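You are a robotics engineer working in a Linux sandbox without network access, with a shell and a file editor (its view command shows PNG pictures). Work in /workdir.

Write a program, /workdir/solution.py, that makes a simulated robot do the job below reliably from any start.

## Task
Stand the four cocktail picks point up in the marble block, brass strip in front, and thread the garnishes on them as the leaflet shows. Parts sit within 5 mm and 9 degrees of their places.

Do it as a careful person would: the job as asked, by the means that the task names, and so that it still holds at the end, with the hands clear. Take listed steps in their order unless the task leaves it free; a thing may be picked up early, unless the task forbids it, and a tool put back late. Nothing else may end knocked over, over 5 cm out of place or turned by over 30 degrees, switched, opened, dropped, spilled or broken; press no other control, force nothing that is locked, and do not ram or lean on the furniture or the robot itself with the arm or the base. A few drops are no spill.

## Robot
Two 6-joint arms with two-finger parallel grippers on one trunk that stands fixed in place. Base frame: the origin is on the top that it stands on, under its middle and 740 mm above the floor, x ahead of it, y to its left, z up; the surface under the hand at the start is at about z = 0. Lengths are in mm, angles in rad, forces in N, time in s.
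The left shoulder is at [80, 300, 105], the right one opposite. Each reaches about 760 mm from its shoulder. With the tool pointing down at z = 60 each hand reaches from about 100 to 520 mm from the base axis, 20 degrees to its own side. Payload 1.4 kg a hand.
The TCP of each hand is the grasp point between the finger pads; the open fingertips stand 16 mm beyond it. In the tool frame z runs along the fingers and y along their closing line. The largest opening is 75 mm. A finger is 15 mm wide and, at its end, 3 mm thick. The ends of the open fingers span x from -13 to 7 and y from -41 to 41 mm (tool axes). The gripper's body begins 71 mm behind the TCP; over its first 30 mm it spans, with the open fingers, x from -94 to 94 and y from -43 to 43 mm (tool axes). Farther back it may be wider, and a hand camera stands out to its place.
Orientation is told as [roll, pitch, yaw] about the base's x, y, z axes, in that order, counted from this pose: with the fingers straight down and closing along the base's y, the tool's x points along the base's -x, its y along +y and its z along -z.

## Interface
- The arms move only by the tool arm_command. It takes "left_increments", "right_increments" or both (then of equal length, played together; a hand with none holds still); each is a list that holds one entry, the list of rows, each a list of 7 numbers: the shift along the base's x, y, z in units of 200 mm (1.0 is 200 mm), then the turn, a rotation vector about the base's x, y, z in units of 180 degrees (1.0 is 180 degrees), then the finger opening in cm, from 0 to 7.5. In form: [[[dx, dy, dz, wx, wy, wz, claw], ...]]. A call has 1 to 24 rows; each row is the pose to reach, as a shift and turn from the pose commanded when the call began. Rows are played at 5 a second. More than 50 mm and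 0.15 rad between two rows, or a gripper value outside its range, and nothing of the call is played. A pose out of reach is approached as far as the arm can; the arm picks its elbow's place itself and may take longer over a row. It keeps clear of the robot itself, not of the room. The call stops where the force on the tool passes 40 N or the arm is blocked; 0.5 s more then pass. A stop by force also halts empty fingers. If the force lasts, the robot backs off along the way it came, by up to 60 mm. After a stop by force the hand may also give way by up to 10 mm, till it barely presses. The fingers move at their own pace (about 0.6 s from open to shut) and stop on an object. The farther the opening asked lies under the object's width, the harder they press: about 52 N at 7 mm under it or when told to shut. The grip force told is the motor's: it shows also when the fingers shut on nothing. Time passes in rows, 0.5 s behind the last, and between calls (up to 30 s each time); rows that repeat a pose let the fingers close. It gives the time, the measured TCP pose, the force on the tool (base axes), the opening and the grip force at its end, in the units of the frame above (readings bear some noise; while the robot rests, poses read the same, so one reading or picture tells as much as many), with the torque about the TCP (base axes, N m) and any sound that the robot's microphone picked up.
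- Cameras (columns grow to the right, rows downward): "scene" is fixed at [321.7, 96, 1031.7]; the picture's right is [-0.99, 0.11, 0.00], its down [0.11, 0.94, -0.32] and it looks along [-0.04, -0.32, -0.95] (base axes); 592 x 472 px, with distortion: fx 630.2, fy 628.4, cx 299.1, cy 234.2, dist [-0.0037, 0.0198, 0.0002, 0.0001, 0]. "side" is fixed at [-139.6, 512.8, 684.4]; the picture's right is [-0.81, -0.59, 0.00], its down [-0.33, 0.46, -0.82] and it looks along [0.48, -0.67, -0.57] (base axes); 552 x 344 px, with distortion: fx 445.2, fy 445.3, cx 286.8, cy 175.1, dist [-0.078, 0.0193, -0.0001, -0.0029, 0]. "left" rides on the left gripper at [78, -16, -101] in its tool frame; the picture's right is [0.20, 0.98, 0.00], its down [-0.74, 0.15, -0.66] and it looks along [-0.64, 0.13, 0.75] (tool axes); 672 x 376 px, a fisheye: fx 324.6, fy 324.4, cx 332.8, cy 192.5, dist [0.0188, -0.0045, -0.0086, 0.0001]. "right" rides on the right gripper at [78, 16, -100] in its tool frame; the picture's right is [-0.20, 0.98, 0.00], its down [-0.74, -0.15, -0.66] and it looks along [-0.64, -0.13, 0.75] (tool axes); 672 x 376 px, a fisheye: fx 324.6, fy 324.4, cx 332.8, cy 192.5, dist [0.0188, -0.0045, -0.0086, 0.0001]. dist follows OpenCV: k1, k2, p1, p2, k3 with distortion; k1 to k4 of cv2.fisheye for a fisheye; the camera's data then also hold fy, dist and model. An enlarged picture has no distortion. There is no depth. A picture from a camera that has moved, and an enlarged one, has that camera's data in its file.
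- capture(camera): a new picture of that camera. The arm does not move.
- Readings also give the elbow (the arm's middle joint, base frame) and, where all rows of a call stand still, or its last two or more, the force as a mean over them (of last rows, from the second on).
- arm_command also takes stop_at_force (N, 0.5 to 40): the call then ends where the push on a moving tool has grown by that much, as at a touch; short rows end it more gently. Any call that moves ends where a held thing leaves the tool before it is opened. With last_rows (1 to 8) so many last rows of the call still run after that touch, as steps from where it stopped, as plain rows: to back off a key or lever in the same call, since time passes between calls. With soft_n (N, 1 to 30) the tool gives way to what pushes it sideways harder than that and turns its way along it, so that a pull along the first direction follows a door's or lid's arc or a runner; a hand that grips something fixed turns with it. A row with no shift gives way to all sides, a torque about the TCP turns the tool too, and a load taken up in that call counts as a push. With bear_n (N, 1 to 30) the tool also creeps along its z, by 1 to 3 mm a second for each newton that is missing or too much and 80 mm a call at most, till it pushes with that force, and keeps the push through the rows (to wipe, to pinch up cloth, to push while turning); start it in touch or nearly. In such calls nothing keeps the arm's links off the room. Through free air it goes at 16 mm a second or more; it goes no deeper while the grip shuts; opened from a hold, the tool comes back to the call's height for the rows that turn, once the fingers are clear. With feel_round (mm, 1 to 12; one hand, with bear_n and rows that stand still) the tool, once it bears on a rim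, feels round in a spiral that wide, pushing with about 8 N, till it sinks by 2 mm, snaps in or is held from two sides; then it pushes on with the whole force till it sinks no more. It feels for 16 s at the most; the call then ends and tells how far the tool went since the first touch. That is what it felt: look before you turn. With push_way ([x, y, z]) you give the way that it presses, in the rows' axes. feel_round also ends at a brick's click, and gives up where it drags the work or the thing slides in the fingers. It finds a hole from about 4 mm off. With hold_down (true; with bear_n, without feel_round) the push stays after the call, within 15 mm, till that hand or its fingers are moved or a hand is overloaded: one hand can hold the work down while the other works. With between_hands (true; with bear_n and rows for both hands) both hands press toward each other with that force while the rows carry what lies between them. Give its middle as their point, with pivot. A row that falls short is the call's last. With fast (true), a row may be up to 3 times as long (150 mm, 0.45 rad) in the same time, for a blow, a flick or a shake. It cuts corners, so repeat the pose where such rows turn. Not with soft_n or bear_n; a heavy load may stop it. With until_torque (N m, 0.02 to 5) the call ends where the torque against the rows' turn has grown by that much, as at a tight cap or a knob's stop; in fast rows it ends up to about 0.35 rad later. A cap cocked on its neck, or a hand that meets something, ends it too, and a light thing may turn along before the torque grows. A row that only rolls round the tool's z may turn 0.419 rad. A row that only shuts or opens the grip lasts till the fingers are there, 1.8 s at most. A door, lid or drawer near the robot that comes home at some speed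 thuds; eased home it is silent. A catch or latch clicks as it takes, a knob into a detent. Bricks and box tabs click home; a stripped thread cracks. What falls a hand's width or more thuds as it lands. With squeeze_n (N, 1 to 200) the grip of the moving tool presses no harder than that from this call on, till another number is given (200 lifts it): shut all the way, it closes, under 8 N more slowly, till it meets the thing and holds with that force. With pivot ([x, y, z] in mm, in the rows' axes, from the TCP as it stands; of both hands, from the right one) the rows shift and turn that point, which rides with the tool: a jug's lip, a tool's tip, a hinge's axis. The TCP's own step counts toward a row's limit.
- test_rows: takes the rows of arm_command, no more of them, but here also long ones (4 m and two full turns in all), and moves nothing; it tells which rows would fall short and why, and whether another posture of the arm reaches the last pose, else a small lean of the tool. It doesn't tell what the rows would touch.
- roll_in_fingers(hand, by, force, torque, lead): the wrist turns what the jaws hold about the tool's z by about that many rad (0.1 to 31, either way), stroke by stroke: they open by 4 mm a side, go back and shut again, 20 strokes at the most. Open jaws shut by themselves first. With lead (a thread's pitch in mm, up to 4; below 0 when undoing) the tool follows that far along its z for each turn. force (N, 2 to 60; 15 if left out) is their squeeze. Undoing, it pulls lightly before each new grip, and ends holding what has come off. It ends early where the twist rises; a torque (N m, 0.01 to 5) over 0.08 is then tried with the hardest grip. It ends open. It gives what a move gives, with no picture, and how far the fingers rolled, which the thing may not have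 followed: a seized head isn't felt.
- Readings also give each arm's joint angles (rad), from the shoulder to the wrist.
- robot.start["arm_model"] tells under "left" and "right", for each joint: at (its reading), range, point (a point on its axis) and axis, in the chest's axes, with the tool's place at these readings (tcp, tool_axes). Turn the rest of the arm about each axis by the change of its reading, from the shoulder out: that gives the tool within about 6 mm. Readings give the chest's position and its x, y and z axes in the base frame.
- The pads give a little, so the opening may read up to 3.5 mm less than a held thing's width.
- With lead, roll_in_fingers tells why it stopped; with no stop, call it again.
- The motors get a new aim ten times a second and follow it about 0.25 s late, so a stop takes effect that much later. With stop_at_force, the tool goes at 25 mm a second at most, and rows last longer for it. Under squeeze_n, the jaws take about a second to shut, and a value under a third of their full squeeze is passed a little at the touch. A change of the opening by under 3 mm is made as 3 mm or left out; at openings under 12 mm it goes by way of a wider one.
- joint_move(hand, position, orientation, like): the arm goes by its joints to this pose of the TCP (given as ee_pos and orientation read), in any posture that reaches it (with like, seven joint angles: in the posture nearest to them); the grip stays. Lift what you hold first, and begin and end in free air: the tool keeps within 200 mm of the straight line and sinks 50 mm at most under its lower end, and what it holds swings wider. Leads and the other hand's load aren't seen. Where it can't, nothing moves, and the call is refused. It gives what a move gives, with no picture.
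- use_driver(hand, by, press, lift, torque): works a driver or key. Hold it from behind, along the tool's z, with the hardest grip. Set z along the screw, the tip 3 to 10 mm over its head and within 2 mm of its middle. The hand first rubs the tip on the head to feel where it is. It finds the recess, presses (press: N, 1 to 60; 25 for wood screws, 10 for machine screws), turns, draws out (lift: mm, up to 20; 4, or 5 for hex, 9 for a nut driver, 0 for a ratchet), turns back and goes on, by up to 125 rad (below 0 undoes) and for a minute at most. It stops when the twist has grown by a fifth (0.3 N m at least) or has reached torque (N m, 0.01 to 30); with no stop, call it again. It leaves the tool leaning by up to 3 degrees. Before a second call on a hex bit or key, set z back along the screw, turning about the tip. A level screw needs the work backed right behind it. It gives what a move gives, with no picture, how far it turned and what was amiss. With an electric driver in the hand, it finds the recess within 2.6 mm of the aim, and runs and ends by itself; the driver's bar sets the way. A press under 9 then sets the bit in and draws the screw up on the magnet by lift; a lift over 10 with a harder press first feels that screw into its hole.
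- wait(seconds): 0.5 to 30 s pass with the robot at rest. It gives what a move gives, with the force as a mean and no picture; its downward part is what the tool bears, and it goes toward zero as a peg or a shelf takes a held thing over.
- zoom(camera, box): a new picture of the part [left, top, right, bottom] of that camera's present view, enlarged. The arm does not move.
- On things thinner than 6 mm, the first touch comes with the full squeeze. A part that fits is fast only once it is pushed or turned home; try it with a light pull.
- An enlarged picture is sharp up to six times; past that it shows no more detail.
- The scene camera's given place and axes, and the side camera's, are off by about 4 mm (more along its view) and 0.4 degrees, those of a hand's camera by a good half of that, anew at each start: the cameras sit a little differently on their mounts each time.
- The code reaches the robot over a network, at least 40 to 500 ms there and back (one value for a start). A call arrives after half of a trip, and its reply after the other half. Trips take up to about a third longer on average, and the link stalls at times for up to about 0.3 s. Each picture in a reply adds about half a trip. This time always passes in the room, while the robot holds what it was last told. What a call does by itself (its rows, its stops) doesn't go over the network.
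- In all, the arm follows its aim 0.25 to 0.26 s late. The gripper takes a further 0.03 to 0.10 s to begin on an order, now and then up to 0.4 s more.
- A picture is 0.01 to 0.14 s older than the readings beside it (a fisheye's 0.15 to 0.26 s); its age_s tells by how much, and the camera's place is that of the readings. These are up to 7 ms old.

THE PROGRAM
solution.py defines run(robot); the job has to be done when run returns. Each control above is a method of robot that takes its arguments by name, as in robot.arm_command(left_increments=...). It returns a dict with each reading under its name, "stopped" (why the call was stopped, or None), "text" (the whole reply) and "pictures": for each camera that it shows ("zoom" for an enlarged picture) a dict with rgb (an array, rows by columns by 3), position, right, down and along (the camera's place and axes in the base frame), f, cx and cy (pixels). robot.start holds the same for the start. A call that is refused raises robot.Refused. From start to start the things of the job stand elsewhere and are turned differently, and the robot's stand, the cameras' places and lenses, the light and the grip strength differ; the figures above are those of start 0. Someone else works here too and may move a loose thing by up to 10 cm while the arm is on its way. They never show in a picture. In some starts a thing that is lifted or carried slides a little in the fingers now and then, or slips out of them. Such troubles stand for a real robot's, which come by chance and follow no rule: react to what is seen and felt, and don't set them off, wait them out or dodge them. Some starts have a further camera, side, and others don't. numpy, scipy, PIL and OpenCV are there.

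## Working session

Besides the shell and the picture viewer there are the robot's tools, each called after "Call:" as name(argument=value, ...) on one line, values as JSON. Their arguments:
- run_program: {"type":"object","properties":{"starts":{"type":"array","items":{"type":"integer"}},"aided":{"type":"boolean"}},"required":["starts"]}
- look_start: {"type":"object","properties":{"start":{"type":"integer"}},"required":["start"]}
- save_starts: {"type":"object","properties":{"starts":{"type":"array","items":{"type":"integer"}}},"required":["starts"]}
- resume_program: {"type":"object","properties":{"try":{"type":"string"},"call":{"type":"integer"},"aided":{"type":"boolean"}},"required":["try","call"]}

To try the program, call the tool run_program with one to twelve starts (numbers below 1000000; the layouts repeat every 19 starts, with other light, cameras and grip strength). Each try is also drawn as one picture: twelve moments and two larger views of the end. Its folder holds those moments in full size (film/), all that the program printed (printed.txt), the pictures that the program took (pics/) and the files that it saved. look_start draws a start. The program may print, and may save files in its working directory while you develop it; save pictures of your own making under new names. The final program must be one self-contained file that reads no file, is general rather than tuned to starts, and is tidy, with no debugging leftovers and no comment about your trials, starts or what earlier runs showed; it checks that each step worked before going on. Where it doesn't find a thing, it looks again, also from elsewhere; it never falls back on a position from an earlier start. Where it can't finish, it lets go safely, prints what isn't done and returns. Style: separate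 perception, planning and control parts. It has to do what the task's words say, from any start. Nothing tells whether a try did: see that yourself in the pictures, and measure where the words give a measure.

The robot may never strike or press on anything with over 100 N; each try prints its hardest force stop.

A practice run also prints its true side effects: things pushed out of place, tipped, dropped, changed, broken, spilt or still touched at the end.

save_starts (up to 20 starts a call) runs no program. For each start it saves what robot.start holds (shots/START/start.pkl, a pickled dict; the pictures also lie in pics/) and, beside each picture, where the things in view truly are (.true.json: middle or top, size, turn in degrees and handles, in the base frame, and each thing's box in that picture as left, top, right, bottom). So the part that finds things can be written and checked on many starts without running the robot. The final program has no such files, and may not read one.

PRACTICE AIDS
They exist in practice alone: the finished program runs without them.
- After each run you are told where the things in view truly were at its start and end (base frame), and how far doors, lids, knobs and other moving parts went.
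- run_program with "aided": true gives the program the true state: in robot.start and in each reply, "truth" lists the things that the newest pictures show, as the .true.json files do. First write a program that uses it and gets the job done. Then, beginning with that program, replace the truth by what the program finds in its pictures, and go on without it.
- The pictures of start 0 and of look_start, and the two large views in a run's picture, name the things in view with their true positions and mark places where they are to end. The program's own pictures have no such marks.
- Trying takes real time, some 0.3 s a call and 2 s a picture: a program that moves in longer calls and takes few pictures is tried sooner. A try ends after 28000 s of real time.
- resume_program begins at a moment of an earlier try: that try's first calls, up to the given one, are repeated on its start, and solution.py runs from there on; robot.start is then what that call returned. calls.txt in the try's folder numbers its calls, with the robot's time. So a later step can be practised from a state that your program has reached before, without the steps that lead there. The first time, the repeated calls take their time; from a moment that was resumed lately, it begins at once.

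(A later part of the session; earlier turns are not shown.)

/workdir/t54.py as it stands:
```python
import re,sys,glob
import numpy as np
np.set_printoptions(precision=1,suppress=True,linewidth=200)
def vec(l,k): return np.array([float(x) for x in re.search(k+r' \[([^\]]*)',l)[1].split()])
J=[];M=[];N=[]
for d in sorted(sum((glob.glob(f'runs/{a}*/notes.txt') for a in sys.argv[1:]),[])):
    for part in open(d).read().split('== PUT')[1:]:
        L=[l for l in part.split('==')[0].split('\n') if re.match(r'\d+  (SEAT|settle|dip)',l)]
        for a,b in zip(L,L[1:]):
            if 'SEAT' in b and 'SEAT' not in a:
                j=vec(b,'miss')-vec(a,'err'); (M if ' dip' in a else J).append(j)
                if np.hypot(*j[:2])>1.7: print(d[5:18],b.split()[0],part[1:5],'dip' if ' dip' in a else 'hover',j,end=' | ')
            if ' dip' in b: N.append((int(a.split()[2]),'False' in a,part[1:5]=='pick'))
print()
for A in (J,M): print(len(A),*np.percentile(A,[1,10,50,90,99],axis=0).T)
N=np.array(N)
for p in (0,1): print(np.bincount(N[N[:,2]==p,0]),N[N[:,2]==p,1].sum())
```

```bash
cd /workdir && cat src/f_plan.py src/g_arm.py
```

```text
# ======================================================================================
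# Planning
# ======================================================================================

CLEAR_HEIGHT = 145.0  # whatever the hand carries passes over the picks' points at this height
LIFT = 28.0  # a thing is lifted straight up by this much
AMPLE_ROOM, LINK_RADIUS, BODY_RADIUS = 15.0, 50.0, 41.0
NEAREST_WRIST, LEAST_SLACK, AMPLE_SLACK = 70.0, 0.04, 0.15
SURVEY_STATIONS = [  # the arm's bearing, reach and height, the hand's heading from that bearing, and its tilt
    (0, 330, 165, 0, 15), (8, 330, 175, -45, 5), (12, 250, 240, -45, 0), (15, 240, 165, -90, -10),
    (5, 170, 190, -15, 0), (22, 210, 240, 80, -10), (15, 300, 165, 85, 10), (25, 330, 165, 40, 20),
    (25, 250, 280, -10, 0), (25, 300, 165, -90, 20), (30, 190, 165, -85, 10), (35, 160, 165, -10, 0),
    (45, 240, 200, 40, -10), (62, 260, 215, -25, 0), (60, 190, 165, -65, 0), (54, 300, 240, -80, 0),
    (40, 340, 165, -35, 20), (20, 330, 165, 0, 32)]

LOOKOUT = np.array([225.0, 205.0, 245.0])  # the left hand's post
OUTLOOKS = [(0, [0, 0, 0]), (14, [60, 10, 20]), (7, [0, -15, 55])]  # other bearings of the survey and shifts of that post

Choice = namedtuple("Choice", "merit plan")
Source = namedtuple("Source", "place tool_axes")  # where and how a thing was taken
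Surroundings = namedtuple("Surroundings", "points right_limit heading")


def upright_holds(shape):
    """Poses of a standing thing in the tilted tool's frame: a pick held by its shaft, a garnish low down."""
    heights = (COLLAR_TOP + 6, COLLAR_TOP + 28) if shape is PICK else (min(shape.height / 5, 4),)
    for (rank, height), tilt in product(enumerate(heights), range(20, 44, 3)):
        axes = tool_axes(0.0, tilt * DEG)
        yield Choice(-rank - abs(tilt - 28) / 5, Pose([-1.5, 0, height] - axes @ FINGER_CORNER, axes).inverse())


def bearing(way):
    return np.arctan2(way[1], way[0])


def open_heading(place):
    """The right hand's heading at which the left camera sees in between its fingers."""
    return bearing(LOOKOUT - place) - 125 * DEG


def grip_width(shape):
    return 2 * SHAFT_RADIUS if shape is PICK else shape.width


def free_opening(shape):
    return np.clip(grip_width(shape) + 14, 22, 61)


def hand_distance(tool, opening, points, most):
    """How near the hand and its camera come to the points, if that is less than the most."""
    points = points[length(points - tool.outward([0, 0, -70])) < 160 + most]
    for part in (*hand_things(tool, opening), Thing(HAND_CAMERA, tool)):
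        near = part.pose.inward(points)
        near = near[part.shape.bounds.distance(near) < most]
        most = min(solid.distance(near).min(initial=most) for solid in part.shape.solids)
    return most


class Planner:
    """Chooses tool poses that the arm reaches and that keep it clear of everything else."""

    def __init__(self, calibration):
        self.calibration, self.kinematics = calibration, calibration.kinematics
        self.base = self.kinematics.pivots[0]

    def slack(self, postures):
        """How far the postures are from a joint's limit; none is left where the wrist is nearly over the base."""
        wrist_reach = length((self.kinematics.chain(postures)[1][..., 3, :] - self.base)[..., :2])
        return self.kinematics.slack(self.calibration.motors(postures)) * (wrist_reach > NEAREST_WRIST)

    def raised(self, pose, z):
        """The pose at another height, leaning or also moved away from the base if the wrist needs that."""
        outward = unit((pose.p - self.base) * [1, 1, 0])
        options = np.array(sorted(product(range(0, 40, 2), range(0, 120, 12)), key=sum))  # degrees and mm
        swivel = self.kinematics.solve(pose)[0]
        for batch in np.split(options, 10):
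            poses = Pose([*pose.p[:2], z] + batch[:, 1:] * outward, turn(batch[:, :1] * DEG * np.cross(outward, UP)) @ pose.R)
            postures = self.kinematics.solve(poses)
            for index in np.flatnonzero((self.slack(postures) > LEAST_SLACK) & ~(abs(postures[:, 0] - swivel) > 0.5)):
                return Pose(poses.p[index], poses.R[index])
        raise Setback("no pose in reach above the place")

    def way_up(self, pose, z):
        """Poses that lead from this one up to a height, as straight as the wrist allows."""
        return [self.raised(pose, level) for level in np.arange(z, pose.p[2] + 8, -19)[::-1]]

    def survey_poses(self, lowest, veer):
        """Poses above everything from which the hand camera sees the work area from all sides."""
        return [self.raised(Pose(self.base + reach * turn((angle + veer) * DEG * UP)[:, 0],
                                 tool_axes((angle + veer + heading) * DEG, tilt * DEG)), max(height, lowest))
                for angle, reach, height, heading, tilt in SURVEY_STATIONS]

    def lookout_pose(self, post, place):
        """The left hand's pose at the post from which its camera sees the place between the open fingers."""
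        return self.raised(Pose(post, tool_axes(bearing(place - post) - 2 * DEG, 32 * DEG)), post[2])

    def surroundings(self, thing, others, heading):
        """Points on all that stands round the thing, the y beyond which there may be a wall, and the best heading."""
        marks = self.calibration.landmarks[self.calibration.landmarks[:, 2] > 45]
        crowded = (length(marks[:, None] - marks) < 25).sum(1) > 4
        skins = [other.pose.outward(other.shape.skin) for other in others if length((other.pose.p - thing.pose.p)[:2]) > 10]
        rightmost = np.vstack([thing.pose.outward(thing.shape.skin), *skins])[:, 1].min()
        return Surroundings(np.vstack([marks[crowded], *skins]), min(self.base[1] - 105, rightmost - 45), heading)

    def room(self, posture, opening, surroundings):
        """The least room that the arm has, in this posture, to its surroundings and to the robot's own body."""
        tool, pivots, _ = self.kinematics.chain(posture)
        hand = corners(*hand_things(tool, opening), Thing(HAND_CAMERA, tool))
        room = min(AMPLE_ROOM, min(hand[:, 1].min(), pivots[2:, 1].min() - LINK_RADIUS) - surroundings.right_limit)
        low = surroundings.points[:, 2] < 14  # only the fingertips come near these, and need less room
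        room = hand_distance(tool, opening, surroundings.points[~low], room)
        room = 2.5 * hand_distance(tool, opening, surroundings.points[low], room / 2.5)
        tool, pivots, _ = self.kinematics.chain(self.calibration.motors(posture))
        mast, column, upper_arm = (0 * UP, 450 * UP), (self.base * [1, 1, 0], self.base), pivots[1:3]
        body = np.vstack([np.linspace(*ends, 25) for ends in (mast, column, upper_arm)])
        return hand_distance(tool, opening, body, room + BODY_RADIUS) - BODY_RADIUS

    def best_spin(self, thing, hold, rise, surroundings):
        """Of the poses in which the thing looks the same, the best to have it in this hold, and its merit.

        The hand has room and reach there and up to the rise above.
        """
        spins = np.arange(0, 360, 90 if thing.shape.yaws else 7.5)[:, None] * DEG * UP
        poses = thing.pose @ Pose(0 * spins, turn(spins))
        tools = (poses @ hold.inverse()).shifted([[0 * UP], [rise * UP]])
        postures = self.kinematics.solve(tools)
        slack = self.slack(postures).min(0)
        ease = 1 - AMPLE_SLACK / slack.clip(0.005, AMPLE_SLACK) - 3 * wrap(tools.yaw - surroundings.heading) ** 2
        best = Choice(-np.inf, None)
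        for index in np.argsort(-ease):
            if slack[index] > 0 and ease[index] > best.merit:
                room = min(self.room(posture, free_opening(thing.shape), surroundings) for posture in postures[:, index])
                merit = ease[index] + 3 * (1 - AMPLE_ROOM / max(room, 1))
                if room > 1 and merit > best.merit:
                    best = Choice(merit, Pose(poses.p[index], poses.R[index]))
        return best

    def taking(self, thing, goal, rise, others):
        """A hold that serves both here and at the goal, and the thing's pose as spun for it."""
        placed, best = Thing(thing.shape, goal), Choice(-np.inf, None)
        here = self.surroundings(thing, others, bearing(thing.pose.p - self.base))
        there = self.surroundings(placed, others, open_heading(goal.p))
        for merit, hold in upright_holds(thing.shape):
            spin = self.best_spin(thing, hold, LIFT, here)
            merit += spin.merit + self.best_spin(placed, hold, rise, there).merit
            if merit > best.merit:
                best = Choice(merit, (hold, spin.plan))
        return best.plan

    def setting(self, held, goal, rise, others):
        """The pose in which the held thing is best set at the goal; None if it can't be as it is held."""
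        placed = Thing(held.shape, goal)
        return self.best_spin(placed, held.pose, rise, self.surroundings(placed, others, open_heading(goal.p))).plan

    def returning(self, held, source, others):
        """The tool's pose that has the held thing back where it came from, as upright as the arm allows."""
        righting = turn_between(np.eye(3), swing(source.tool_axes @ held.pose.axis, UP))
        surroundings = self.surroundings(Thing(held.shape, Pose(source.place)), others, None)
        for share in np.linspace(1, 0, 11):
            tool = Pose(0 * UP, turn(share * righting) @ source.tool_axes)
            thing = held._replace(pose=tool @ held.pose)
            lowest = corners(thing, *hand_things(tool, free_opening(held.shape)))[:, 2].min()
            tool = tool.shifted(source.place - [*thing.pose.p[:2], lowest - 2])
            posture = self.kinematics.solve(tool)
            if self.slack(posture) > 0 and self.room(posture, free_opening(held.shape), surroundings) > 1:
                break
        return tool


# ======================================================================================
# Control
# ======================================================================================

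class Arm:
    """Moves an arm. Poses are true ones; the calibration turns them into what the motors are told."""

    TRAIL = np.array([5, 10, 8.5, 6.5, 7, 5]) * 1e-3  # how far a moving joint stays behind its aim
    SHOULDER, ELBOW, PITCH, YAW = 1, 2, 3, 4
    ROW_SHIFT, ROW_TURN = 45.0, 0.135

    def __init__(self, robot, side):
        self.robot, self.side, self.kinematics = robot, side, Kinematics(robot.start, side)
        mount = self._read_pose(robot.start).inverse() @ camera_pose(robot.start["pictures"][side])
        self.calibration = Calibration(self.kinematics, mount)
        self.motors, self.play = self.kinematics.home, np.zeros(6)
        self._read(robot.start)
        self.aim, self.claw, self.squeeze = self.motors, min(self.opening, 75.0), 30

    @property
    def joints(self):
        return self.calibration.joints(self.motors, self.play)

    @property
    def tool(self):
        return self.kinematics.pose(self.joints)

    def _read_pose(self, reply):
        axes = Rotation.from_euler("xyz", reply[f"{self.side}_orientation"]).as_matrix() @ FINGERS_DOWN
        return Pose(reply[f"{self.side}_ee_pos"], axes)

    def _read(self, reply):
        angles = np.array(reply[f"{self.side}_joint angles"])[Kinematics.JOINTS]
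        motors = (angles + self.kinematics.solve(self._read_pose(reply), angles)) / 2
        self.play = np.clip(self.play + (motors - self.motors) / Calibration.PLAY, -1, 1)
        self.motors, self.opening = motors, reply[f"{self.side}_opening"]

    def _play_rows(self, aims, **options):
        """Gives the motors these aims, one a row. Tells whether all were played."""
        aims = np.clip(aims, self.kinematics.low + 0.005, self.kinematics.high - 0.005)
        for first in range(0, len(aims), 24):
            start, poses = self.kinematics.pose(self.aim), self.kinematics.pose(aims[first:first + 24])
            rows = np.c_[(poses.p - start.p) / 200, turn_between(start.R, poses.R) / np.pi,
                         np.full(len(poses.p), self.claw / 10)]
            reply = self.robot.arm_command(**{f"{self.side}_increments": [rows.tolist()]}, squeeze_n=self.squeeze, **options)
            self._read(reply)
            if reply["stopped"] or "out of reach" in reply["text"]:
                self.aim = self.motors
                return False
            self.aim = aims[first:first + 24][-1]
        return True

    def _follow(self, postures, **options):
        """Goes through the postures, with each moving joint's aim ahead by as much as it trails."""
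        offset = self.motors - self.calibration.motors(self.joints)
        aims, lead, last = [self.aim], self.aim - self.motors, self.motors
        for motors in self.calibration.motors(np.array(postures)) + offset:
            share = np.clip((np.abs(motors - self.motors) - 0.002) / 0.006, 0, 1)
            share = np.minimum(share, np.abs(motors - last) / 0.002)
            lead, last = lead + share * (np.sign(motors - last) * self.TRAIL - lead), motors
            aim = motors + lead
            before, after = self.kinematics.pose(aims[-1]), self.kinematics.pose(aim)
            rows = max(length(after.p - before.p) / self.ROW_SHIFT, length(turn_between(before.R, after.R)) / self.ROW_TURN)
            aims.extend(np.linspace(aims[-1], aim, int(rows) + 2)[1:])
        return self._play_rows(aims[1:] + aims[-1:], **options)

    def _lines(self, start, poses, step):
        """The postures on straight ways from the start posture through the poses."""
        postures = [start]
        for pose in poses:
            first = self.kinematics.pose(postures[-1])
            shift, rotation = pose.p - first.p, turn_between(first.R, pose.R)
            shares = np.linspace(0, 1, int(max(length(shift) / step, length(rotation) / 0.1)) + 2)[1:, None]
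            way = Pose(first.p + shares * shift, turn(shares * rotation) @ first.R)
            postures.extend(self.kinematics.solve(way, postures[-1]))
            if self.kinematics.slack(self.calibration.motors(np.array(postures))).min() < -0.03:
                raise Setback("the way is out of reach")
        return postures[1:]

    def _arc(self, start, pose):
        """The postures on a way by the joints to the pose, which nowhere sinks under both ends."""
        end, first = self.kinematics.solve(pose), self.kinematics.pose(start)
        rows = max(length(pose.p - first.p) / 28, length(turn_between(first.R, pose.R)) / 0.09)
        shares = (1 - np.cos(np.linspace(0, np.pi, int(rows) + 2)[1:, None])) / 2
        postures = start + shares * (end - start)
        for _ in range(3):
            tools, pivots, axes = self.kinematics.chain(postures)
            rise = np.cross(axes[:, 1], tools.p - pivots[:, 1])[:, 2]
            postures[:, 1] += (min(first.p[2], pose.p[2]) - tools.p[:, 2]).clip(0) / rise
        return postures

    def travel(self, first, *further):
        """Swings over to a pose, and goes straight on from there through any further ones."""
        postures = self._arc(self.joints, first)
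        if not self._follow([*postures, *self._lines(postures[-1], further, 20)]):
            raise Setback("the arm was stopped on its way")

    def glide(self, *poses, step=12.0, **options):
        """Goes straight through the poses. Tells whether nothing stopped it."""
        return not poses or self._follow(self._lines(self.joints, poses, step), **options)

    def _levers(self, point):
        """Where a point that rides on the tool is, and how each joint moves it."""
        tool, pivots, axes = self.kinematics.chain(self.joints)
        return tool.outward(point), np.cross(axes, tool.outward(point) - pivots)

    def _correction(self, point, place, by_dipping):
        """The turn of each joint that brings the point to the place, and the shift that each gives it."""
        joints = [self.SHOULDER if by_dipping else self.ELBOW, self.PITCH, self.YAW]
        (here, levers), way = self._levers(point), np.zeros(6)
        way[joints] = np.linalg.solve(levers[joints] @ levers[joints].T + 200 * np.eye(3), levers[joints] @ (place - here))
        way[self.SHOULDER] = 0
        return way, way[:, None] * levers

    def off_line(self, point, place):
        """By how much a dip would take a point that rides on the tool past the place."""
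        return length(self._correction(point, place, True)[1].sum(0))

    def settle(self, point, place, tolerance, by_dipping=False):
        """Brings a point that rides on the tool to the place, or to where a dip takes it there.

        The wrist does most of this, as its joints slip in the finest steps.
        """
        for _ in range(10):
            way, shifts = self._correction(point, place, by_dipping)
            if length(shifts.sum(0)) < tolerance:
                return True
            way[length(shifts) < tolerance / 2] = 0
            push = np.maximum((self.aim - self.motors) * np.sign(way), 0.6 * self.TRAIL) + np.abs(way).clip(0.0015, 0.04)
            self._play_rows([np.where(way != 0, self.motors + np.sign(way) * push, self._relaxed())] * 2)
        return False

    def _relaxed(self):
        """An aim under which no joint slips any further."""
        return self.motors + 0.6 * (self.aim - self.motors)

    def dip(self, point, z):
        """Lowers a point that rides on the tool by the shoulder alone, so that it keeps to its arc."""
        here, levers = self._levers(point)
        start, end = self._relaxed(), self._relaxed()
        way = (z - here[2]) / levers[self.SHOULDER, 2]
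        end[self.SHOULDER] = self.motors[self.SHOULDER] + way + np.sign(way) * self.TRAIL[self.SHOULDER]
        self._play_rows([*np.linspace(start, end, 7)[1:], end], stop_at_force=25)

    def holds(self, width):
        """Whether the fingers are shut on something about this wide."""
        return self.claw == 0 and max(0.85 * width - 2, 1.0) < self.opening < width + 1.5

    def fingers(self, opening):
        """Opens or shuts the fingers with the arm at rest."""
        self._play_rows([self._relaxed()])
        self.claw = opening
        self._play_rows([self.aim] * 5)
```

```bash
cd /workdir && cat src/h_job.py; cat dev/log.py; cat build.py nt.sh
```

```text
# ======================================================================================
# The job
# ======================================================================================

Target = namedtuple("Target", "mouth goal")


class Job:
    """Sets the parts one by one, and looks anew at everything after any setback."""

    ATTEMPTS = 6  # for each part
    PICK_SQUEEZE, FOOD_SQUEEZE = 30, 1  # N
    APPROACH, HOVER, ENTRY = 30.0, 12.0, -10.0  # heights of a part's foot over the mouth of its seat
    RELEASE = 4.5  # and over its place

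    def __init__(self, robot):
        self.arm, self.setbacks = Arm(robot, "right"), (Setback, robot.Refused)
        self.calibration = self.arm.calibration
        self.eye, self.lookout = Eye(robot, self.arm), Eye(robot, Arm(robot, "left"))
        self.planner, self.scene = Planner(self.calibration), Scene()
        self.held = self.source = None  # the thing in the fingers, in the tool's frame, and where it came from
        self.calibrated = False

    def work(self):
        failures = 0
        while self.scene.missing() and failures < self.ATTEMPTS:
            try:
                self.survey(*OUTLOOKS[max(failures - 1, 0) % len(OUTLOOKS)])
                for seat, shape in self.scene.missing():
                    self.fetch(seat, shape)
                    self.put(seat, shape)
                    failures = 0
            except self.setbacks as setback:
                print(f"Setback: {setback}")
                failures += 1

    def withdraw(self):
        """Sets down what is still held and takes the hand clear of the work."""
        for step in (self.put_back, self.rise, lambda: self.arm.travel(self.planner.survey_poses(self.clear_height(), 0)[8])):
            try:
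                step()
            except self.setbacks as setback:
                print(f"While withdrawing: {setback}")

    # ---- getting about

    def holding(self):
        """Whether the thing that was taken is still in the fingers."""
        if self.held is not None and not self.arm.holds(grip_width(self.held.shape)):
            self.held = None
        return self.held is not None

    def check_hold(self):
        if not self.holding():
            raise Setback("the part is no longer in the fingers")

    def clear_height(self):
        """The TCP's height at which the hand and its load pass over everything."""
        hang = 0.0 if self.held is None else length(self.held.pose.p)
        return CLEAR_HEIGHT + max(hang, 20.0)

    def rise(self):
        if not self.arm.glide(*self.planner.way_up(self.arm.tool, self.clear_height()), step=20):
            raise Setback("the arm was stopped on its way up")

    def go_over(self, pose):
        self.rise()
        self.arm.travel(*self.planner.way_up(pose, self.clear_height())[::-1], pose)

    # ---- looking

    def survey(self, veer, post_shift):
        self.rise()
        if not self.holding():
            self.arm.claw = 14
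        views = []
        for pose in self.planner.survey_poses(self.clear_height(), veer):
            self.arm.travel(pose)
            views.append(self.eye.look())
        if not self.calibrated:
            for view in views:
                self.calibration.add(view)
            self.calibrated = self.calibration.adjust() > 500
        for view in views:
            self.eye.locate(view)
        self.scene.take_in(Survey(views))
        self.post_lookout(LOOKOUT + post_shift)

    def post_lookout(self, post):
        """Brings the left hand's camera to the post, and learns from what it sees where it truly stands."""
        lookout, block, planner = self.lookout, self.scene.block, Planner(self.lookout.calibration)
        lookout.arm.glide(*planner.way_up(lookout.arm.tool, post[2]), step=20)
        lookout.arm.travel(planner.lookout_pose(post, block.pose.p))
        others = [*self.scene.things(without=block), *hand_things(self.arm.tool, self.arm.opening)]
        view = lookout.look()
        pose = self.calibration.resect(view)
        if pose is None:
            lookout.orient(view, block, others, 10, 0.045, 60)
        else:
            lookout.correct(view, pose)
        lookout.orient(lookout.look(corners(block)), block, others, 5 if pose is None else 1.5, 0.005, 10)

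    def remeasure(self, thing, level, height, others, lean=0.005):
        points = corners(thing)
        if thing.shape is PICK:
            points[:, 2] = points[:, 2].clip(20, 90)
        thing, support = measure(loosened(thing, level, height, 0.03, lean), [self.eye.look(points)], others)
        if support < SEEN:
            raise Setback(f"the {thing.shape.name} is not seen where it should be")
        return thing

    def check_seat(self, seat):
        """Measures the held thing and its seat with both hand cameras. Tells where the seat is for the arm."""
        self.check_hold()
        scene, stack, hole = self.scene, self.scene.stacks[seat], self.scene.hole(seat)
        held = loosened(self.held._replace(pose=self.arm.tool @ self.held.pose), 0.5, 0, 0.01, 0.005)
        if stack:
            base, others = loosened(scene.seated_pick(seat), 0.8, 0.6, 0, 0.03), [scene.block, *stack[1:]]
            near = self.eye.look(held.pose.p + np.outer([40, -60], UP))
        else:
            base, others = loosened(Thing(BLOCK, scene.block.pose), 0.3, 0.3, 0.002, 0.001), []
            near = self.eye.look(np.array([held.pose.p + 55 * UP, hole - 10 * UP]))
        side = self.lookout.look(np.array([held.pose.p + (30 if stack else 50) * UP, hole - 10 * UP]))
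        self.lookout.orient(side, scene.block, [held, *near.screens, *sum(scene.stacks, [])], 0.05, 0.003)
        for shift, lean, guesses in ((2.0, 0.08, 3), (4.0, 0.35, 30)):
            pair = Pairing(slid(held, shift, lean), base, near, side, others)
            if pair.observe(pair.HELD, pair.NEAR, guesses):
                break
        else:
            self.put_back()
            raise Setback(f"the {held.shape.name} is not seen in the fingers")
        pair.observe(pair.HELD, pair.SIDE)
        pair.observe(pair.SEAT, pair.SIDE)
        if not pair.observe(pair.SEAT, pair.NEAR):
            raise Setback(f"the {base.shape.name} is not seen where it should be")
        held, base = (pair.expected(thing, pair.NEAR) for thing in (pair.HELD, pair.SEAT))
        self.held = held._replace(pose=self.arm.tool.inverse() @ held.pose)
        return Target(base.pose.outward(PICK_LENGTH * UP if stack else scene.block.pose.inward(hole)), scene.goal(seat).p + pair.offset)

    # ---- taking a part

    def fetch(self, seat, shape):
        """Takes the farthest loose thing of this shape that there is a grip for, unless one is held already."""
        if self.holding() and self.held.shape.name == shape.name:
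            return
        self.put_back()
        scene = self.scene
        for thing in sorted(scene.loose, key=lambda thing: -length(thing.pose.p - self.planner.base)):
            if thing.shape is shape:
                plan = self.planner.taking(thing, scene.goal(seat), self.stroke(seat), scene.things(without=thing))
                if plan is not None:
                    scene.loose = [other for other in scene.loose if other is not thing]
                    return self.take(Thing(shape, plan[1]), plan[0])
        raise Setback(f"no {shape.name} is seen that can be gripped")

    def take(self, thing, hold):
        arm, shape, others = self.arm, thing.shape, self.scene.things()
        self.rise()
        arm.claw = free_opening(shape)
        way = self.planner.way_up(thing.pose @ hold.inverse(), (thing.pose @ hold.inverse()).p[2] + 45)
        self.go_over(way[-1])
        thing = self.remeasure(thing, 2.0, 1.2, others)
        arm.squeeze = self.PICK_SQUEEZE if shape is PICK else self.FOOD_SQUEEZE
        arm.glide((thing.pose @ hold.inverse()).shifted(5 * UP))
        thing = self.remeasure(thing, 0.5, 0.4, others)
        arm.settle(FINGER_CORNER, (thing.pose @ hold.inverse()).outward(FINGER_CORNER), 1.0)
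        arm.fingers(0)
        if not arm.holds(grip_width(shape)):
            arm.fingers(free_opening(shape))
            raise Setback(f"the fingers did not close on the {shape.name}")
        self.held, self.source = as_gripped(thing, arm.tool, arm.opening), Source(thing.pose.p, arm.tool.R)
        arm.glide(arm.tool.shifted(LIFT * UP))
        self.check_hold()

    def put_back(self):
        """Stands the held thing, if there is one, where it was taken."""
        if not self.holding():
            return
        arm, foot = self.arm, self.held.pose.p
        tool = self.planner.returning(self.held, self.source, self.scene.things())
        for ahead in (0, 3, -3):
            aim = tool.shifted(ahead * turn(tool.yaw * UP)[:, 0])
            self.go_over(self.planner.raised(aim, aim.p[2] + LIFT))
            arm.settle(foot, aim.outward(foot) + LIFT * UP, 1.0)
            arm.glide(aim, stop_at_force=12)
            if arm.tool.p[2] < aim.p[2] + 8:
                break
        self.let_go()

    def let_go(self):
        self.arm.fingers(free_opening(self.held.shape))
        self.held = None

    # ---- setting a part

    def stroke(self, seat):
        """How far a part goes straight down to its place."""
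        return (self.scene.mouth(seat) - self.scene.goal(seat).p)[2] + self.APPROACH

    def carrying(self, axes, place):
        """The tool's pose that has the held thing in these axes with its foot at the place."""
        return Pose(place, axes) @ self.held.pose.inverse()

    def put(self, seat, shape):
        scene = self.scene
        for _ in range(3):
            pose = self.planner.setting(self.held, scene.goal(seat), self.stroke(seat), scene.things())
            if pose is None:
                self.put_back()
                raise Setback(f"the {shape.name} could not be set as it was held")
            if self.insert(seat, pose.R):
                self.let_go()
                scene.stacks[seat].append(self.remeasure(Thing(shape, scene.goal(seat)), 2.0, 1.5, scene.things(), 0.04))
                return
        raise Setback(f"the {shape.name} did not go in")

    def insert(self, seat, axes):
        """Brings the held thing down into its seat, once a fresh look shows it in line. Tells whether it went in."""
        arm, axis = self.arm, self.held.pose.axis
        self.go_over(self.carrying(axes, self.scene.mouth(seat) + self.APPROACH * UP))
        mouth = self.check_seat(seat).mouth
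        if axis @ self.held.pose.axis < np.cos(5 * DEG):
            return False
        arm.glide(self.carrying(axes, mouth + self.HOVER * UP))
        for _ in range(4):
            arm.settle(self.held.pose.p, mouth, 0.7, by_dipping=True)
            mouth = self.check_seat(seat).mouth
            if arm.off_line(self.held.pose.p, mouth) < 1.3:
                break
        arm.settle(self.held.pose.p, mouth, 0.45 if self.held.shape is PICK else 0.7, by_dipping=True)
        arm.dip(self.held.pose.p, mouth[2] + self.ENTRY)
        mouth, goal = self.check_seat(seat)
        foot = arm.tool.outward(self.held.pose.p)
        if foot[2] > mouth[2] + self.ENTRY / 2 or length((foot - mouth)[:2]) > MOUTH_RADIUS:
            return False
        home = arm.tool.shifted(goal + self.RELEASE * UP - foot)
        arm.glide(home, step=8, stop_at_force=12)
        return length(arm.tool.p - home.p) < 8


def run(robot):
    job = Job(robot)
    job.work()
    job.withdraw()
    for seat, shape in job.scene.missing():
        print(f"Not done: the {shape.name} at seat {seat + 1}")
import pickle, time, traceback
np.set_printoptions(precision=1, suppress=True, linewidth=200)
LOG = []; VIEWS = {}; NOTE = []; JOB = []; CALLS = [0]
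def note(*a): NOTE.append(f'{CALLS[0]} ' + ' '.join(str(x) for x in a))
class Rec:
    def __init__(s, robot):
        s.r = robot; s.start = robot.start; s.Refused = robot.Refused; s.truth = None
        LOG.append(('start', {}, {k: v for k, v in robot.start.items()}))
    def __getattr__(s, n):
        def f(**k):
            r = getattr(s.r, n)(**k); CALLS[0] += 1
            LOG.append((n, k, {a: b for a, b in r.items() if a != 'pictures'}))
            if r.get('pictures'): s.truth = r.get('truth')
            if r.get('stopped'): note('STOPPED', r['stopped'])
            extra = [l for l in r['text'].split('\n') if not l.startswith(('clock', 'left', 'right_', 'chest', 'right joints allow', 'truth'))]
            if extra and n == 'arm_command': note('TEXT', ' / '.join(extra)[:300])
            return r
        return f
def plain(t): return (t.shape.name, t.pose.p, t.pose.R, t.doubt)
def _wrap():
    global measure
    init = View.__init__
    def vinit(self, picture, pose=None):
        init(self, picture, pose); self.n = CALLS[0]
        VIEWS[self.n] = dict(picture=dict(picture, rgb=cv2.imencode('.png', picture['rgb'][:, :, ::-1])[1]), truth=JOB[0].truth)
    View.__init__ = vinit
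    loc = Eye.locate
    def locate(self, view):
        loc(self, view); VIEWS[view.n].update(side=self.arm.side, motors=view.motors, play=view.play, opening=view.opening, tool=(view.tool.p, view.tool.R), pose=(view.pose.p, view.pose.R))
    Eye.locate = locate
    m = measure
    def measure(thing, views, others=(), *a, **k):
        out, su = m(thing, views, others, *a, **k)
        LOG.append(('measure', dict(before=plain(thing), views=[v.n for v in views], others=[plain(o) for o in others], by=traceback.extract_stack()[-2].name), dict(after=plain(out), support=su)))
        if len(views) == 1 or su > 0.2:
            H = turn(JOB[1].arm.tool.yaw * UP)
            note('  fit', traceback.extract_stack()[-2].name[:7], thing.shape.name, f'{su:.2f}', out.pose.p, 'd', (out.pose.p - thing.pose.p) @ H, 'lean', (out.pose.axis @ H)[:2] / DEG)
        return out, su
    for name in ('glide', 'settle', 'travel', 'fingers', 'dip'):
        def mk(name, f):
            def g(self, *a, **k):
                if not a: return f(self, *a, **k)
                c = CALLS[0]; r = f(self, *a, **k); last = [l for l in LOG if l[0] == 'arm_command'][-1][2]
                if name == 'fingers': note(' fingers', a, k, '->', self.opening, last['right_grasp_force'])
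                elif name in ('settle', 'dip'):
                    if name == 'settle': self.dev_place = a[1]
                    note(' ' + name, CALLS[0] - c, r, a[1], 'err', (self.tool.outward(a[0]) - self.dev_place) @ turn(self.tool.yaw * UP), 'F', last['right_force'], 'op', self.opening)
                else:
                    pose = [x for x in a if isinstance(x, Pose)][-1]; H = turn(pose.yaw * UP)
                    pt = JOB[1].held.pose.p if JOB[1].held else FINGER_CORNER
                    note(' ' + name, CALLS[0] - c, r, pose.outward(pt), 'err', (self.tool.outward(pt) - pose.outward(pt)) @ H, 'F', last['right_force'], 'op', self.opening)
                return r
            return g
        setattr(Arm, name, mk(name, getattr(Arm, name)))
    ji = Job.__init__
    def jinit(self, robot): JOB.append(self); ji(self, robot)
    Job.__init__ = jinit
    tk = Job.take
    def take(self, thing, hold):
        g = thing.pose @ hold.inverse(); note('== TAKE', thing.shape.name, thing.pose.p, 'tilt', round(np.arccos(-g.R[2, 2]) / DEG), 'heading', round(g.yaw / DEG)); return tk(self, thing, hold)
    Job.take = take
    st = Planner.setting
    def setting(self, held, *a):
        r = st(self, held, *a); note('== PUT', held.shape.name, 'heading', r and round(Pose(0, r.R @ held.pose.R.T).yaw / DEG)); return r
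    Planner.setting = setting
    ti = Scene.take_in
    def take_in(self, survey):
        ti(self, survey); note('== SURVEY', [len(s) for s in self.stacks], [t.shape.name[:3] for t in self.loose])
    Scene.take_in = take_in
    cs = Job.check_seat
    def check_seat(self, seat):
        r = cs(self, seat); H = turn(self.arm.tool.yaw * UP); h = self.held.pose
        note(' SEAT offset', (r.goal - self.scene.goal(seat).p) @ H, 'miss', (self.arm.tool.outward(h.p) - r.mouth) @ H, 'held', h.outward(self.held.shape.height / 2 * UP), round(np.arctan2(h.axis[0], -h.axis[2]) / DEG, 1)); return r
    Job.check_seat = check_seat
    si = Setback.__init__
    def sinit(self, *a): si(self, *a); note('SETBACK', *a)
    Setback.__init__ = sinit
_wrap()
_run = run
def run(robot):
    JOB.append(Rec(robot)); t = time.time(); c = time.process_time()
    try: _run(JOB[0])
    except Exception: note(traceback.format_exc()); print(traceback.format_exc()[-100:])
    finally:
        pickle.dump(dict(log=LOG, views=VIEWS, errors=JOB[1].calibration.errors, landmarks=JOB[1].calibration.landmarks), open('log.pkl', 'wb'))
        open('notes.txt', 'w').write('\n'.join(NOTE) + '\n')
        print('calls', CALLS[0], 'real', round(time.time() - t), 'cpu', round(time.process_time() - c), [n[:60] for n in NOTE if 'STOPPED' in n][:3])
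import glob, sys
src=''.join(open(f).read() for f in sorted(glob.glob('/workdir/src/*.py')))
open('/workdir/lib.py','w').write(src)
if len(sys.argv)>1:
    out=src.rstrip('\n')+'\n'
    if sys.argv[1]!='final':
        for f in sys.argv[1:]: out+='\n\n'+open(f'/workdir/dev/{f}.py').read()
    open('/workdir/solution.py','w').write(out)
#!/bin/bash
# nt.sh run from to : compact notes
awk -v a=$2 -v b=$3 '$1+0>=a && $1+0<=b' runs/$1/notes.txt | grep -v -e 'fit orient' -e 'fit find' -e 'fit check' | grep -Ev "${4:-@@@}" | sed 's/  */ /g; s/\[ /[/g; s/ \]/]/g; s/ True//; s/ None//; s/np.float64//' | cut -c1-130
```

```bash
cd /workdir && cat grips.py | head -40; python3 grips.py 026 | tail -30; grep -n -e SETBACK -e STOPPED runs/026_*/notes.txt
```

```text
import pickle,sys,glob
for d in sorted(sum((glob.glob(f'runs/{a}*/log.pkl') for a in sys.argv[1:]),[])):
    L=pickle.load(open(d,'rb'))['log']; print(d[5:18]); cur=None; name='';n=-1
    for nm,k,r in L:
        n+=nm!='measure'
        if nm=='measure' and cur is None: name=r['after'][0]
        if nm!='arm_command' or 'right_increments' not in k: continue
        if k['right_increments'][0][-1][6]==0:
            if cur is None: cur=[];n0=n
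            cur.append((r['right_opening'],r['right_grasp_force']))
        elif cur:
            o=[c[0] for c in cur]; f=[c[1] for c in cur]
            if name!='pick' and (max(o)-min(o)>.7 or max(f)>7): print('  ',n0,name[:4],' '.join(f'{a}/{b}' if i==0 or a!=o[i-1] else f'{b}' for i,(a,b) in enumerate(cur[:22])))
            cur=None
026_start1014
026_start1105
026_start1106
026_start1107
026_start1108
026_start1109
   215 cher 20.8/3.3 19.2/16.4 20.0/5.1 4.6 5.2 5.2 5.4 4.9 4.7 5.1 4.9 5.2
026_start1110
026_start1111
026_start1112
026_start1113
runs/026_start1106/notes.txt:94:81 SETBACK the marble block is not seen where it should be
runs/026_start1107/notes.txt:458:319 SETBACK the pearl onion is not seen where it should be
runs/026_start1112/notes.txt:533:384 SETBACK the cherry is not seen where it should be
```

```bash
cd /workdir && python3 t54.py 026 | tail -50
```

```text
026_start1014 128 pick dip [-1.1  1.7  0.7] | 026_start1105 74 pick dip [ 0.8 -1.7 -0.6] | 026_start1105 125 pick dip [-1.4  1.9  1. ] | 026_start1106 142 pick dip [ 0.8 -1.5 -1.1] | 026_start1106 181 pick dip [-1.7  2.   0.9] | 026_start1106 211 pick dip [-0.9  1.8  0.9] | 026_start1107 62 pick dip [ 2.6 -0.9 -2.9] | 026_start1107 118 pick dip [-0.5  1.7  1.3] | 026_start1107 149 pick dip [ 1.5 -1.  -0.2] | 026_start1107 163 pick dip [ 1.3 -1.3 -0.8] | 026_start1109 156 pick dip [-1.3  2.3  1. ] | 026_start1111 148 pick dip [-1.2  1.7  1.4] | 026_start1113 75 pick dip [ 0.9 -2.  -1.5] | 026_start1113 146 pick dip [-1.2  2.3  0.9] | 026_start1113 221 cand hover [-2.5  0.6 -0.1] | 
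185 [-1.2 -0.5  0.   0.5  1. ] [-1.  -0.4  0.1  0.5  0.9] [-1.3 -0.7 -0.1  0.7  1.1]
168 [-1.5 -0.6  0.   0.9  1.5] [-1.6 -0.6  0.1  0.5  2.1] [-1.4 -0.4  0.2  0.9  1.5]
[80 19  8  8  1  1  1  1  0  0  1] 1
[14  5  9  2  4  3  1  1  1  3  5] 5
```

```bash
cd /workdir && grep -n -e '== TAKE' -e fingers runs/026_start1107/notes.txt | sed 's/  */ /g' | cut -c1-110; ls runs/026_start1107; cat runs/026_start1107/printed.txt | tail -30
```

```text
60:42 == TAKE pick [ 411.6 -433.3 5.3] tilt 26 heading -15
66:49 fingers (0,) {} -> 2.2 29.9
94:65 fingers (np.float64(22.0),) {} -> 22.2 0.1
96:66 == TAKE pick [ 366.6 -431.6 5.5] tilt 26 heading -15
103:78 fingers (0,) {} -> 2.2 30.4
131:95 fingers (np.float64(22.0),) {} -> 22.2 0.1
133:96 == TAKE pick [ 321.6 -429.4 5.8] tilt 25 heading -15
140:104 fingers (0,) {} -> 2.2 29.8
168:121 fingers (np.float64(22.0),) {} -> 22.2 0.1
170:122 == TAKE pick [ 276.7 -427.6 6. ] tilt 29 heading -30
177:131 fingers (0,) {} -> 2.2 29.9
230:166 fingers (np.float64(22.0),) {} -> 22.2 0.1
232:167 == TAKE cherry [ 324.6 -202.8 4.9] tilt 29 heading 22
239:175 fingers (0,) {} -> 21.5 0.7
267:191 fingers (np.float64(36.6),) {} -> 36.3 0.1
269:192 == TAKE candied ginger [ 258.2 -346.1 6.2] tilt 29 heading -88
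276:201 fingers (0,) {} -> 17.8 6.1
304:215 fingers (np.float64(32.0),) {} -> 31.8 0.0
306:216 == TAKE olive [ 325.9 -262.3 5.6] tilt 29 heading 7
313:224 fingers (0,) {} -> 15.5 5.4
341:239 fingers (np.float64(30.6),) {} -> 30.7 0.0
343:240 == TAKE pineapple cube [ 253. -122.2 5. ] tilt 29 heading 1
350:249 fingers (0,) {} -> 19.2 5.8
378:265 fingers (np.float64(34.0),) {} -> 34.0 0.0
380:266 == TAKE orange wheel [ 317.5 -129.8 6. ] tilt 29 heading 30
387:274 fingers (0,) {} -> 48.5 2.0
415:290 fingers (np.float64(61.0),) {} -> 60.7 0.0
417:291 == TAKE lime wheel [ 205.2 -235.6 6.4] tilt 26 heading -7
424:299 fingers (0,) {} -> 40.7 1.1
452:315 fingers (np.float64(55.800000000000004),) {} -> 55.9 0.0
454:316 == TAKE pearl onion [ 268.1 -233.9 6.2] tilt 29 heading 15
509:360 == TAKE pearl onion [ 314.8 -201.5 5.2] tilt 29 heading 22
515:367 fingers (0,) {} -> 20.0 2.0
543:386 fingers (np.float64(35.0),) {} -> 35.1 0.0
545:387 == TAKE orange wheel [ 323.1 -335.9 5. ] tilt 29 heading -15
552:396 fingers (0,) {} -> 46.6 2.9
580:411 fingers (np.float64(61.0),) {} -> 61.4 0.1
582:412 == TAKE cherry [ 262.1 -179.3 5.2] tilt 29 heading 30
589:421 fingers (0,) {} -> 20.0 3.4
617:440 fingers (np.float64(35.1),) {} -> 35.1 0.1
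619:441 == TAKE cherry [ 265. -289.5 4.9] tilt 29 heading -22
626:449 fingers (0,) {} -> 22.2 1.0
654:464 fingers (np.float64(36.7),) {} -> 36.3 0.2
656:465 == TAKE olive [ 203.1 -123. 6.5] tilt 29 heading 45
663:473 fingers (0,) {} -> 17.0 4.8
691:489 fingers (np.float64(32.1),) {} -> 32.2 0.0
693:490 == TAKE cherry [ 208.4 -348.1 5.4] tilt 29 heading -45
700:499 fingers (0,) {} -> 21.5 1.9
728:515 fingers (np.float64(36.6),) {} -> 36.6 0.2
calls.txt
film
film.png
log.pkl
notes.txt
pics
printed.txt
solution.py
Setback: the pearl onion is not seen where it should be
calls 518 real 1137 cpu 110 []
```

```bash
cd /workdir && ./nt.sh 026_start1106 40 82
```

```text
40 travel 1 [227.3 200.6 229.2] err [1. 0.6 1.1] F [0.7, 0.5, 1.5] op 75.0
42 == TAKE pick [359.2 -339.2 2.7] tilt 25 heading 0
43 glide 1 [362.7 -195.4 148.9] err [-0.2 -0.7 0.9] F [-1.0, 0.1, -1.6] op 15.4
44 travel 1 [358.8 -338.9 119.7] err [-1.1 -0.4 1.4] F [2.9, -0.1, 1.8] op 22.4
45 fit remeasu pick 0.85 [359.5 -338.6 2.7] d [0.3 0.7 -0.] lean [0.8 0.2]
46 glide 1 [359.1 -338.3 79.7] err [-1.2 -1.3 -0.7] F [-0.2, -0.5, 1.0] op 22.4
47 fit remeasu pick 0.87 [359.5 -338.7 2.5] d [-0. -0.2 -0.2] lean [0.8 0.1]
52 settle 5 [359. -338.5 74.5] err [0.6 0.3 0.6] F [-1.1, 0.8, -0.9] op 22.4
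54 fingers (0,) {} -> 2.2 31.3
55 glide 1 [359.5 -338.2 30.5] err [-1. 0.4 -0.1] F [-1.1, 1.4, -3.3] op 2.2
55 == PUT pick heading 3
56 glide 1 [358.5 -337.9 145.] err [0.4 -0.3 0.] F [-3.1, -0.2, -3.4] op 2.2
57 travel 1 [460.2 -87.2 61.] err [-2.7 -2.1 -3.4] F [4.7, 2.4, 2.1] op 2.2
59 fit observe pick 0.74 [458.5 -88.9 57.3] d [0.9 0.5 -0.3] lean [0.5 0.4]
59 fit observe pick 0.61 [457. -89.8 57.1] d [-1.5 -0.9 -0.2] lean [0.9 0.4]
59 fit observe marble block 0.72 [444.9 -179.3 -3.] d [0. -0. -0.] lean [0. -0.]
59 fit observe marble block 0.65 [446.2 -179.5 -3.] d [0.1 -1.1 -0.2] lean [0. -0.]
59 SEAT offset [1.3 -0.1 0.] miss [-3.9 -1.3 26.8] held [9.4 0.7 28.3] -25.7
60 glide 1 [461.5 -87.4 43.] err [-2. -0.1 -1.5] F [3.7, 1.7, 1.8] op 2.2
62 settle 2 [461.5 -87.4 31.] err [0.9 0.5 10.] F [4.6, 2.7, 3.0] op 2.2
64 fit observe pick 0.72 [463.2 -86.9 40.6] d [0.8 -0. -0.4] lean [-0.5 0.1]
64 fit observe pick 0.68 [461.8 -87.7 40.3] d [-1.3 -0.7 -0.3] lean [-0.2 0.1]
64 fit observe marble block 0.71 [444.9 -179.3 -3.] d [0. -0. -0.] lean [0. -0.]
64 fit observe marble block 0.68 [446.3 -179.9 -3.2] d [0.4 -1.3 -0.6] lean [0. 0.]
64 SEAT offset [1.5 -0.5 -0.2] miss [0.8 0.9 10.3] held [9.6 0.7 28.2] -25.5
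74 settle 10 False [461.6 -87.8 30.8] err [3. 1.8 7.2] F [-1.7, -0.2, -0.8] op 2.2
75 dip 1 20.768942955318238 err [2.2 1.5 -1.] F [-3.4, -2.9, 0.1] op 2.2
77 fit observe pick 0.68 [465.4 -86.3 29.2] d [1.6 -0.2 -0.6] lean [-0.7 0.7]
77 fit observe pick 0.71 [463.5 -87.3 30.] d [-1.9 -0.9 0.8] lean [0.4 0.6]
77 fit observe marble block 0.71 [444.9 -179.3 -3.] d [0. -0. -0.] lean [0. -0.]
77 fit observe marble block 0.69 [446.5 -180.3 -4.1] d [0.9 -2. -0.7] lean [0. -0.]
77 SEAT offset [1.6 -0.9 -1.] miss [1.8 1.9 0.3] held [9.8 0.8 27.6] -25.4
77 == PUT pick heading 3
78 glide 1 [468.9 -83.3 145.4] err [33. 17. 13.6] F [-4.5, -3.9, -4.5] op 2.2
79 travel 1 [460.2 -87.2 61.] err [0.8 1.6 -1.1] F [4.8, 2.6, 2.6] op 2.2
81 fit observe pick 0.75 [461.6 -85.6 59.5] d [0.6 -0. -0.4] lean [-0.1 0.]
81 fit observe pick 0.65 [460.3 -86.4 59.1] d [-1.3 -0.7 -0.5] lean [0.5 -0.]
81 fit observe marble block 0.73 [444.9 -179.3 -3.] d [0. -0. -0.] lean [0. -0.]
81 fit observe marble block 0.12 [445.5 -178.2 -2.6] d [-0.3 0.4 0.] lean [0. -0.]
81 SETBACK the marble block is not seen where it should be
82 glide 1 [466.3 -82.7 145.5] err [-4.6 -1.6 -12.7] F [1.0, -0.2, -1.0] op 2.2
```

```bash
cd /workdir && cat > t56.py <<'E'
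import re,glob,sys
W={'cherry':22.7,'olive':20,'pearl onion':21,'orange wheel':50,'lime wheel':42,'candied ginger':18,'pineapple cube':20}
for d in sorted(sum((glob.glob(f'runs/{a}*/notes.txt') for a in sys.argv[1:]),[])):
    out=[]
    for l in open(d):
        m=re.search(r'== TAKE ([a-z ]+) \[',l)
        if m: name=m.group(1)
        m=re.search(r'fingers \(0,\) {} -> (\S+) (\S+)',l)
        if m and name!='pick': out.append(f'{name[:2] if name[0]!="p" else name[:3]} {W[name]-float(m.group(1)):.1f}/{float(m.group(2)):.0f}')
    print(d[5:18],' '.join(out))
E
python3 t56.py 025 026; ls dev; ls runs | cut -c1-3 | uniq -c | tr '\n' ' '
```

```text
025_start1003 ch 1.9/4 ca 0.1/6 ol 1.5/3 pin 0.8/6 or 1.6/2 li 1.7/2 pea 0.7/6 or 1.4/1 ch 3.2/7 ch 3.5/6 ol 2.8/5 ch 1.1/3
025_start1006 ch 1.1/3 ca 0.2/6 ol 1.0/0 pin 0.5/5 or 2.0/2 li 2.3/3 pea 0.7/5 or 3.9/4 ch 0.9/3 ch 1.3/3 ol 2.2/2 ch 1.3/3
025_start1014 
025_start1016 ch 1.9/3 ca 0.1/5 ol 0.8/2 pin 0.5/5 or 3.6/4 li 3.0/4 pea 1.2/4 or 3.3/3 ch 0.0/0 ch 0.9/2 ol 2.7/4 ch 1.6/4
025_start1101 ch 1.7/3 ca 0.0/5 ol 3.8/5 pin 0.5/5 or 1.4/0 li 1.2/0 pea 0.6/6 or 1.4/2 ch 1.4/4 ch 1.7/3 ol 3.8/4 ch 0.5/1
025_start1102 ch 2.0/3 ca 0.3/5 ol 1.1/1 pin 0.5/5 or 1.4/2 li 2.7/2 pea 1.2/2 or 2.0/2 ch 2.0/4 ch 1.4/4 ol 2.9/4 ch 1.1/3
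025_start1103 ch 1.1/2 ca 0.1/5 ol 2.2/5 pin 0.6/5 or 1.5/1 li 3.9/5 pea 0.7/5 or 3.3/3 ch 1.3/4 ch 1.6/4 ol 2.2/4 ch 1.4/3
025_start1104 ch 3.2/5 ca 0.1/3 ol 3.0/4 pin 0.2/2 or 1.7/2 li 4.9/17 pea 1.5/4 or 6.2/18 ch 0.9/2 ch 3.8/6 ol 1.8/2 ch 0.9/2
025_start1105 ch 3.3/4 ca 0.1/3 ol 1.8/5 pin 0.6/5 or 1.4/0 or 4.0/1 li 1.3/2 pea 1.6/4 or 1.4/1 ch 1.4/3 ch 2.2/1 ol 3.3/5 ch 1.0/3
025_start1106 
026_start1014 ch 1.7/3 ca 0.2/5 ol 2.5/5 pin 0.8/5 or 1.4/1 li 1.1/2 pea 0.4/3 or 2.1/2 ch 1.7/5 ch 2.1/5 ol 1.5/3 ch 1.7/3
026_start1105 ch 3.3/4 ca 0.1/2 ol 2.1/5 pin 0.2/2 or 1.4/0 li 2.5/3 pea 2.0/5 or 1.7/2 ch 1.8/3 ch 2.2/2 ol 3.3/5 ch 1.0/4
026_start1106 ch 4.7/5 ca 0.2/6 ol 1.0/3 pin 0.6/6 or 3.2/2 li 2.6/3 pea 1.8/6 or 4.2/4 ch 2.3/4 ch 2.3/6 ol 2.8/6 ch 1.9/3
026_start1107 ch 1.2/1 ca 0.2/6 ol 4.5/5 pin 0.8/6 or 1.5/2 li 1.3/1 pea 1.0/2 or 3.4/3 ch 2.7/3 ch 0.5/1 ol 3.0/5 ch 1.2/2
026_start1108 ch 1.8/5 ca 0.2/6 ol 1.1/2 pin 0.6/6 or 4.0/4 li 2.4/4 pea 0.8/4 or 3.1/2 ch 1.4/4 ch 0.9/2 ol 2.4/4 ch 1.4/4
026_start1109 ch 1.9/3 ca 0.2/5 ol 1.9/5 pin 0.6/5 or 1.7/1 li 0.7/1 pea 0.5/5 or 1.4/1 ch 1.9/5 ch 2.5/6 ol 1.4/2 ch 1.6/3
026_start1110 ch 1.1/3 ca 0.2/7 ol 1.0/2 pin 0.1/5 or 1.2/1 li 2.6/4 pea 0.7/6 or 2.9/3 ch 1.1/3 ch 1.4/4 ol 3.4/4 ch 1.4/4
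026_start1111 ch 2.0/3 ca 0.1/5 ol 0.6/1 pin 0.6/5 or 3.8/3 li 1.7/1 pea 0.7/1 or 1.4/1 ch 1.2/4 ch 1.4/3 ol 2.3/3 ch 0.7/2
026_start1112 ch 2.7/4 ca 0.3/5 ol 3.9/5 pin 0.5/5 or 1.4/1 li 0.9/1 pea 1.5/3 or 1.4/2 ch 2.9/4 ch 1.4/1 ol 2.6/2 ch 0.9/1
026_start1113 ch 1.3/1 ca 0.3/6 ol 1.1/2 pin 0.4/6 or 2.2/1 li 1.0/1 pea 1.8/5 or 1.5/2 ch 2.1/5 ch 2.5/4 ol 1.6/1 ch 1.5/5
log.py
probe.py
rest.py
selfc.py
      1 002       1 003       1 004       2 005       1 006       3 007       2 008       1 009       2 010       2 011       1 012       1 013       6 014       2 015       2 016       3 017       2 018       6 019      10 020       7 021       5 022       5 023       2 024      10 025      10 026 
```

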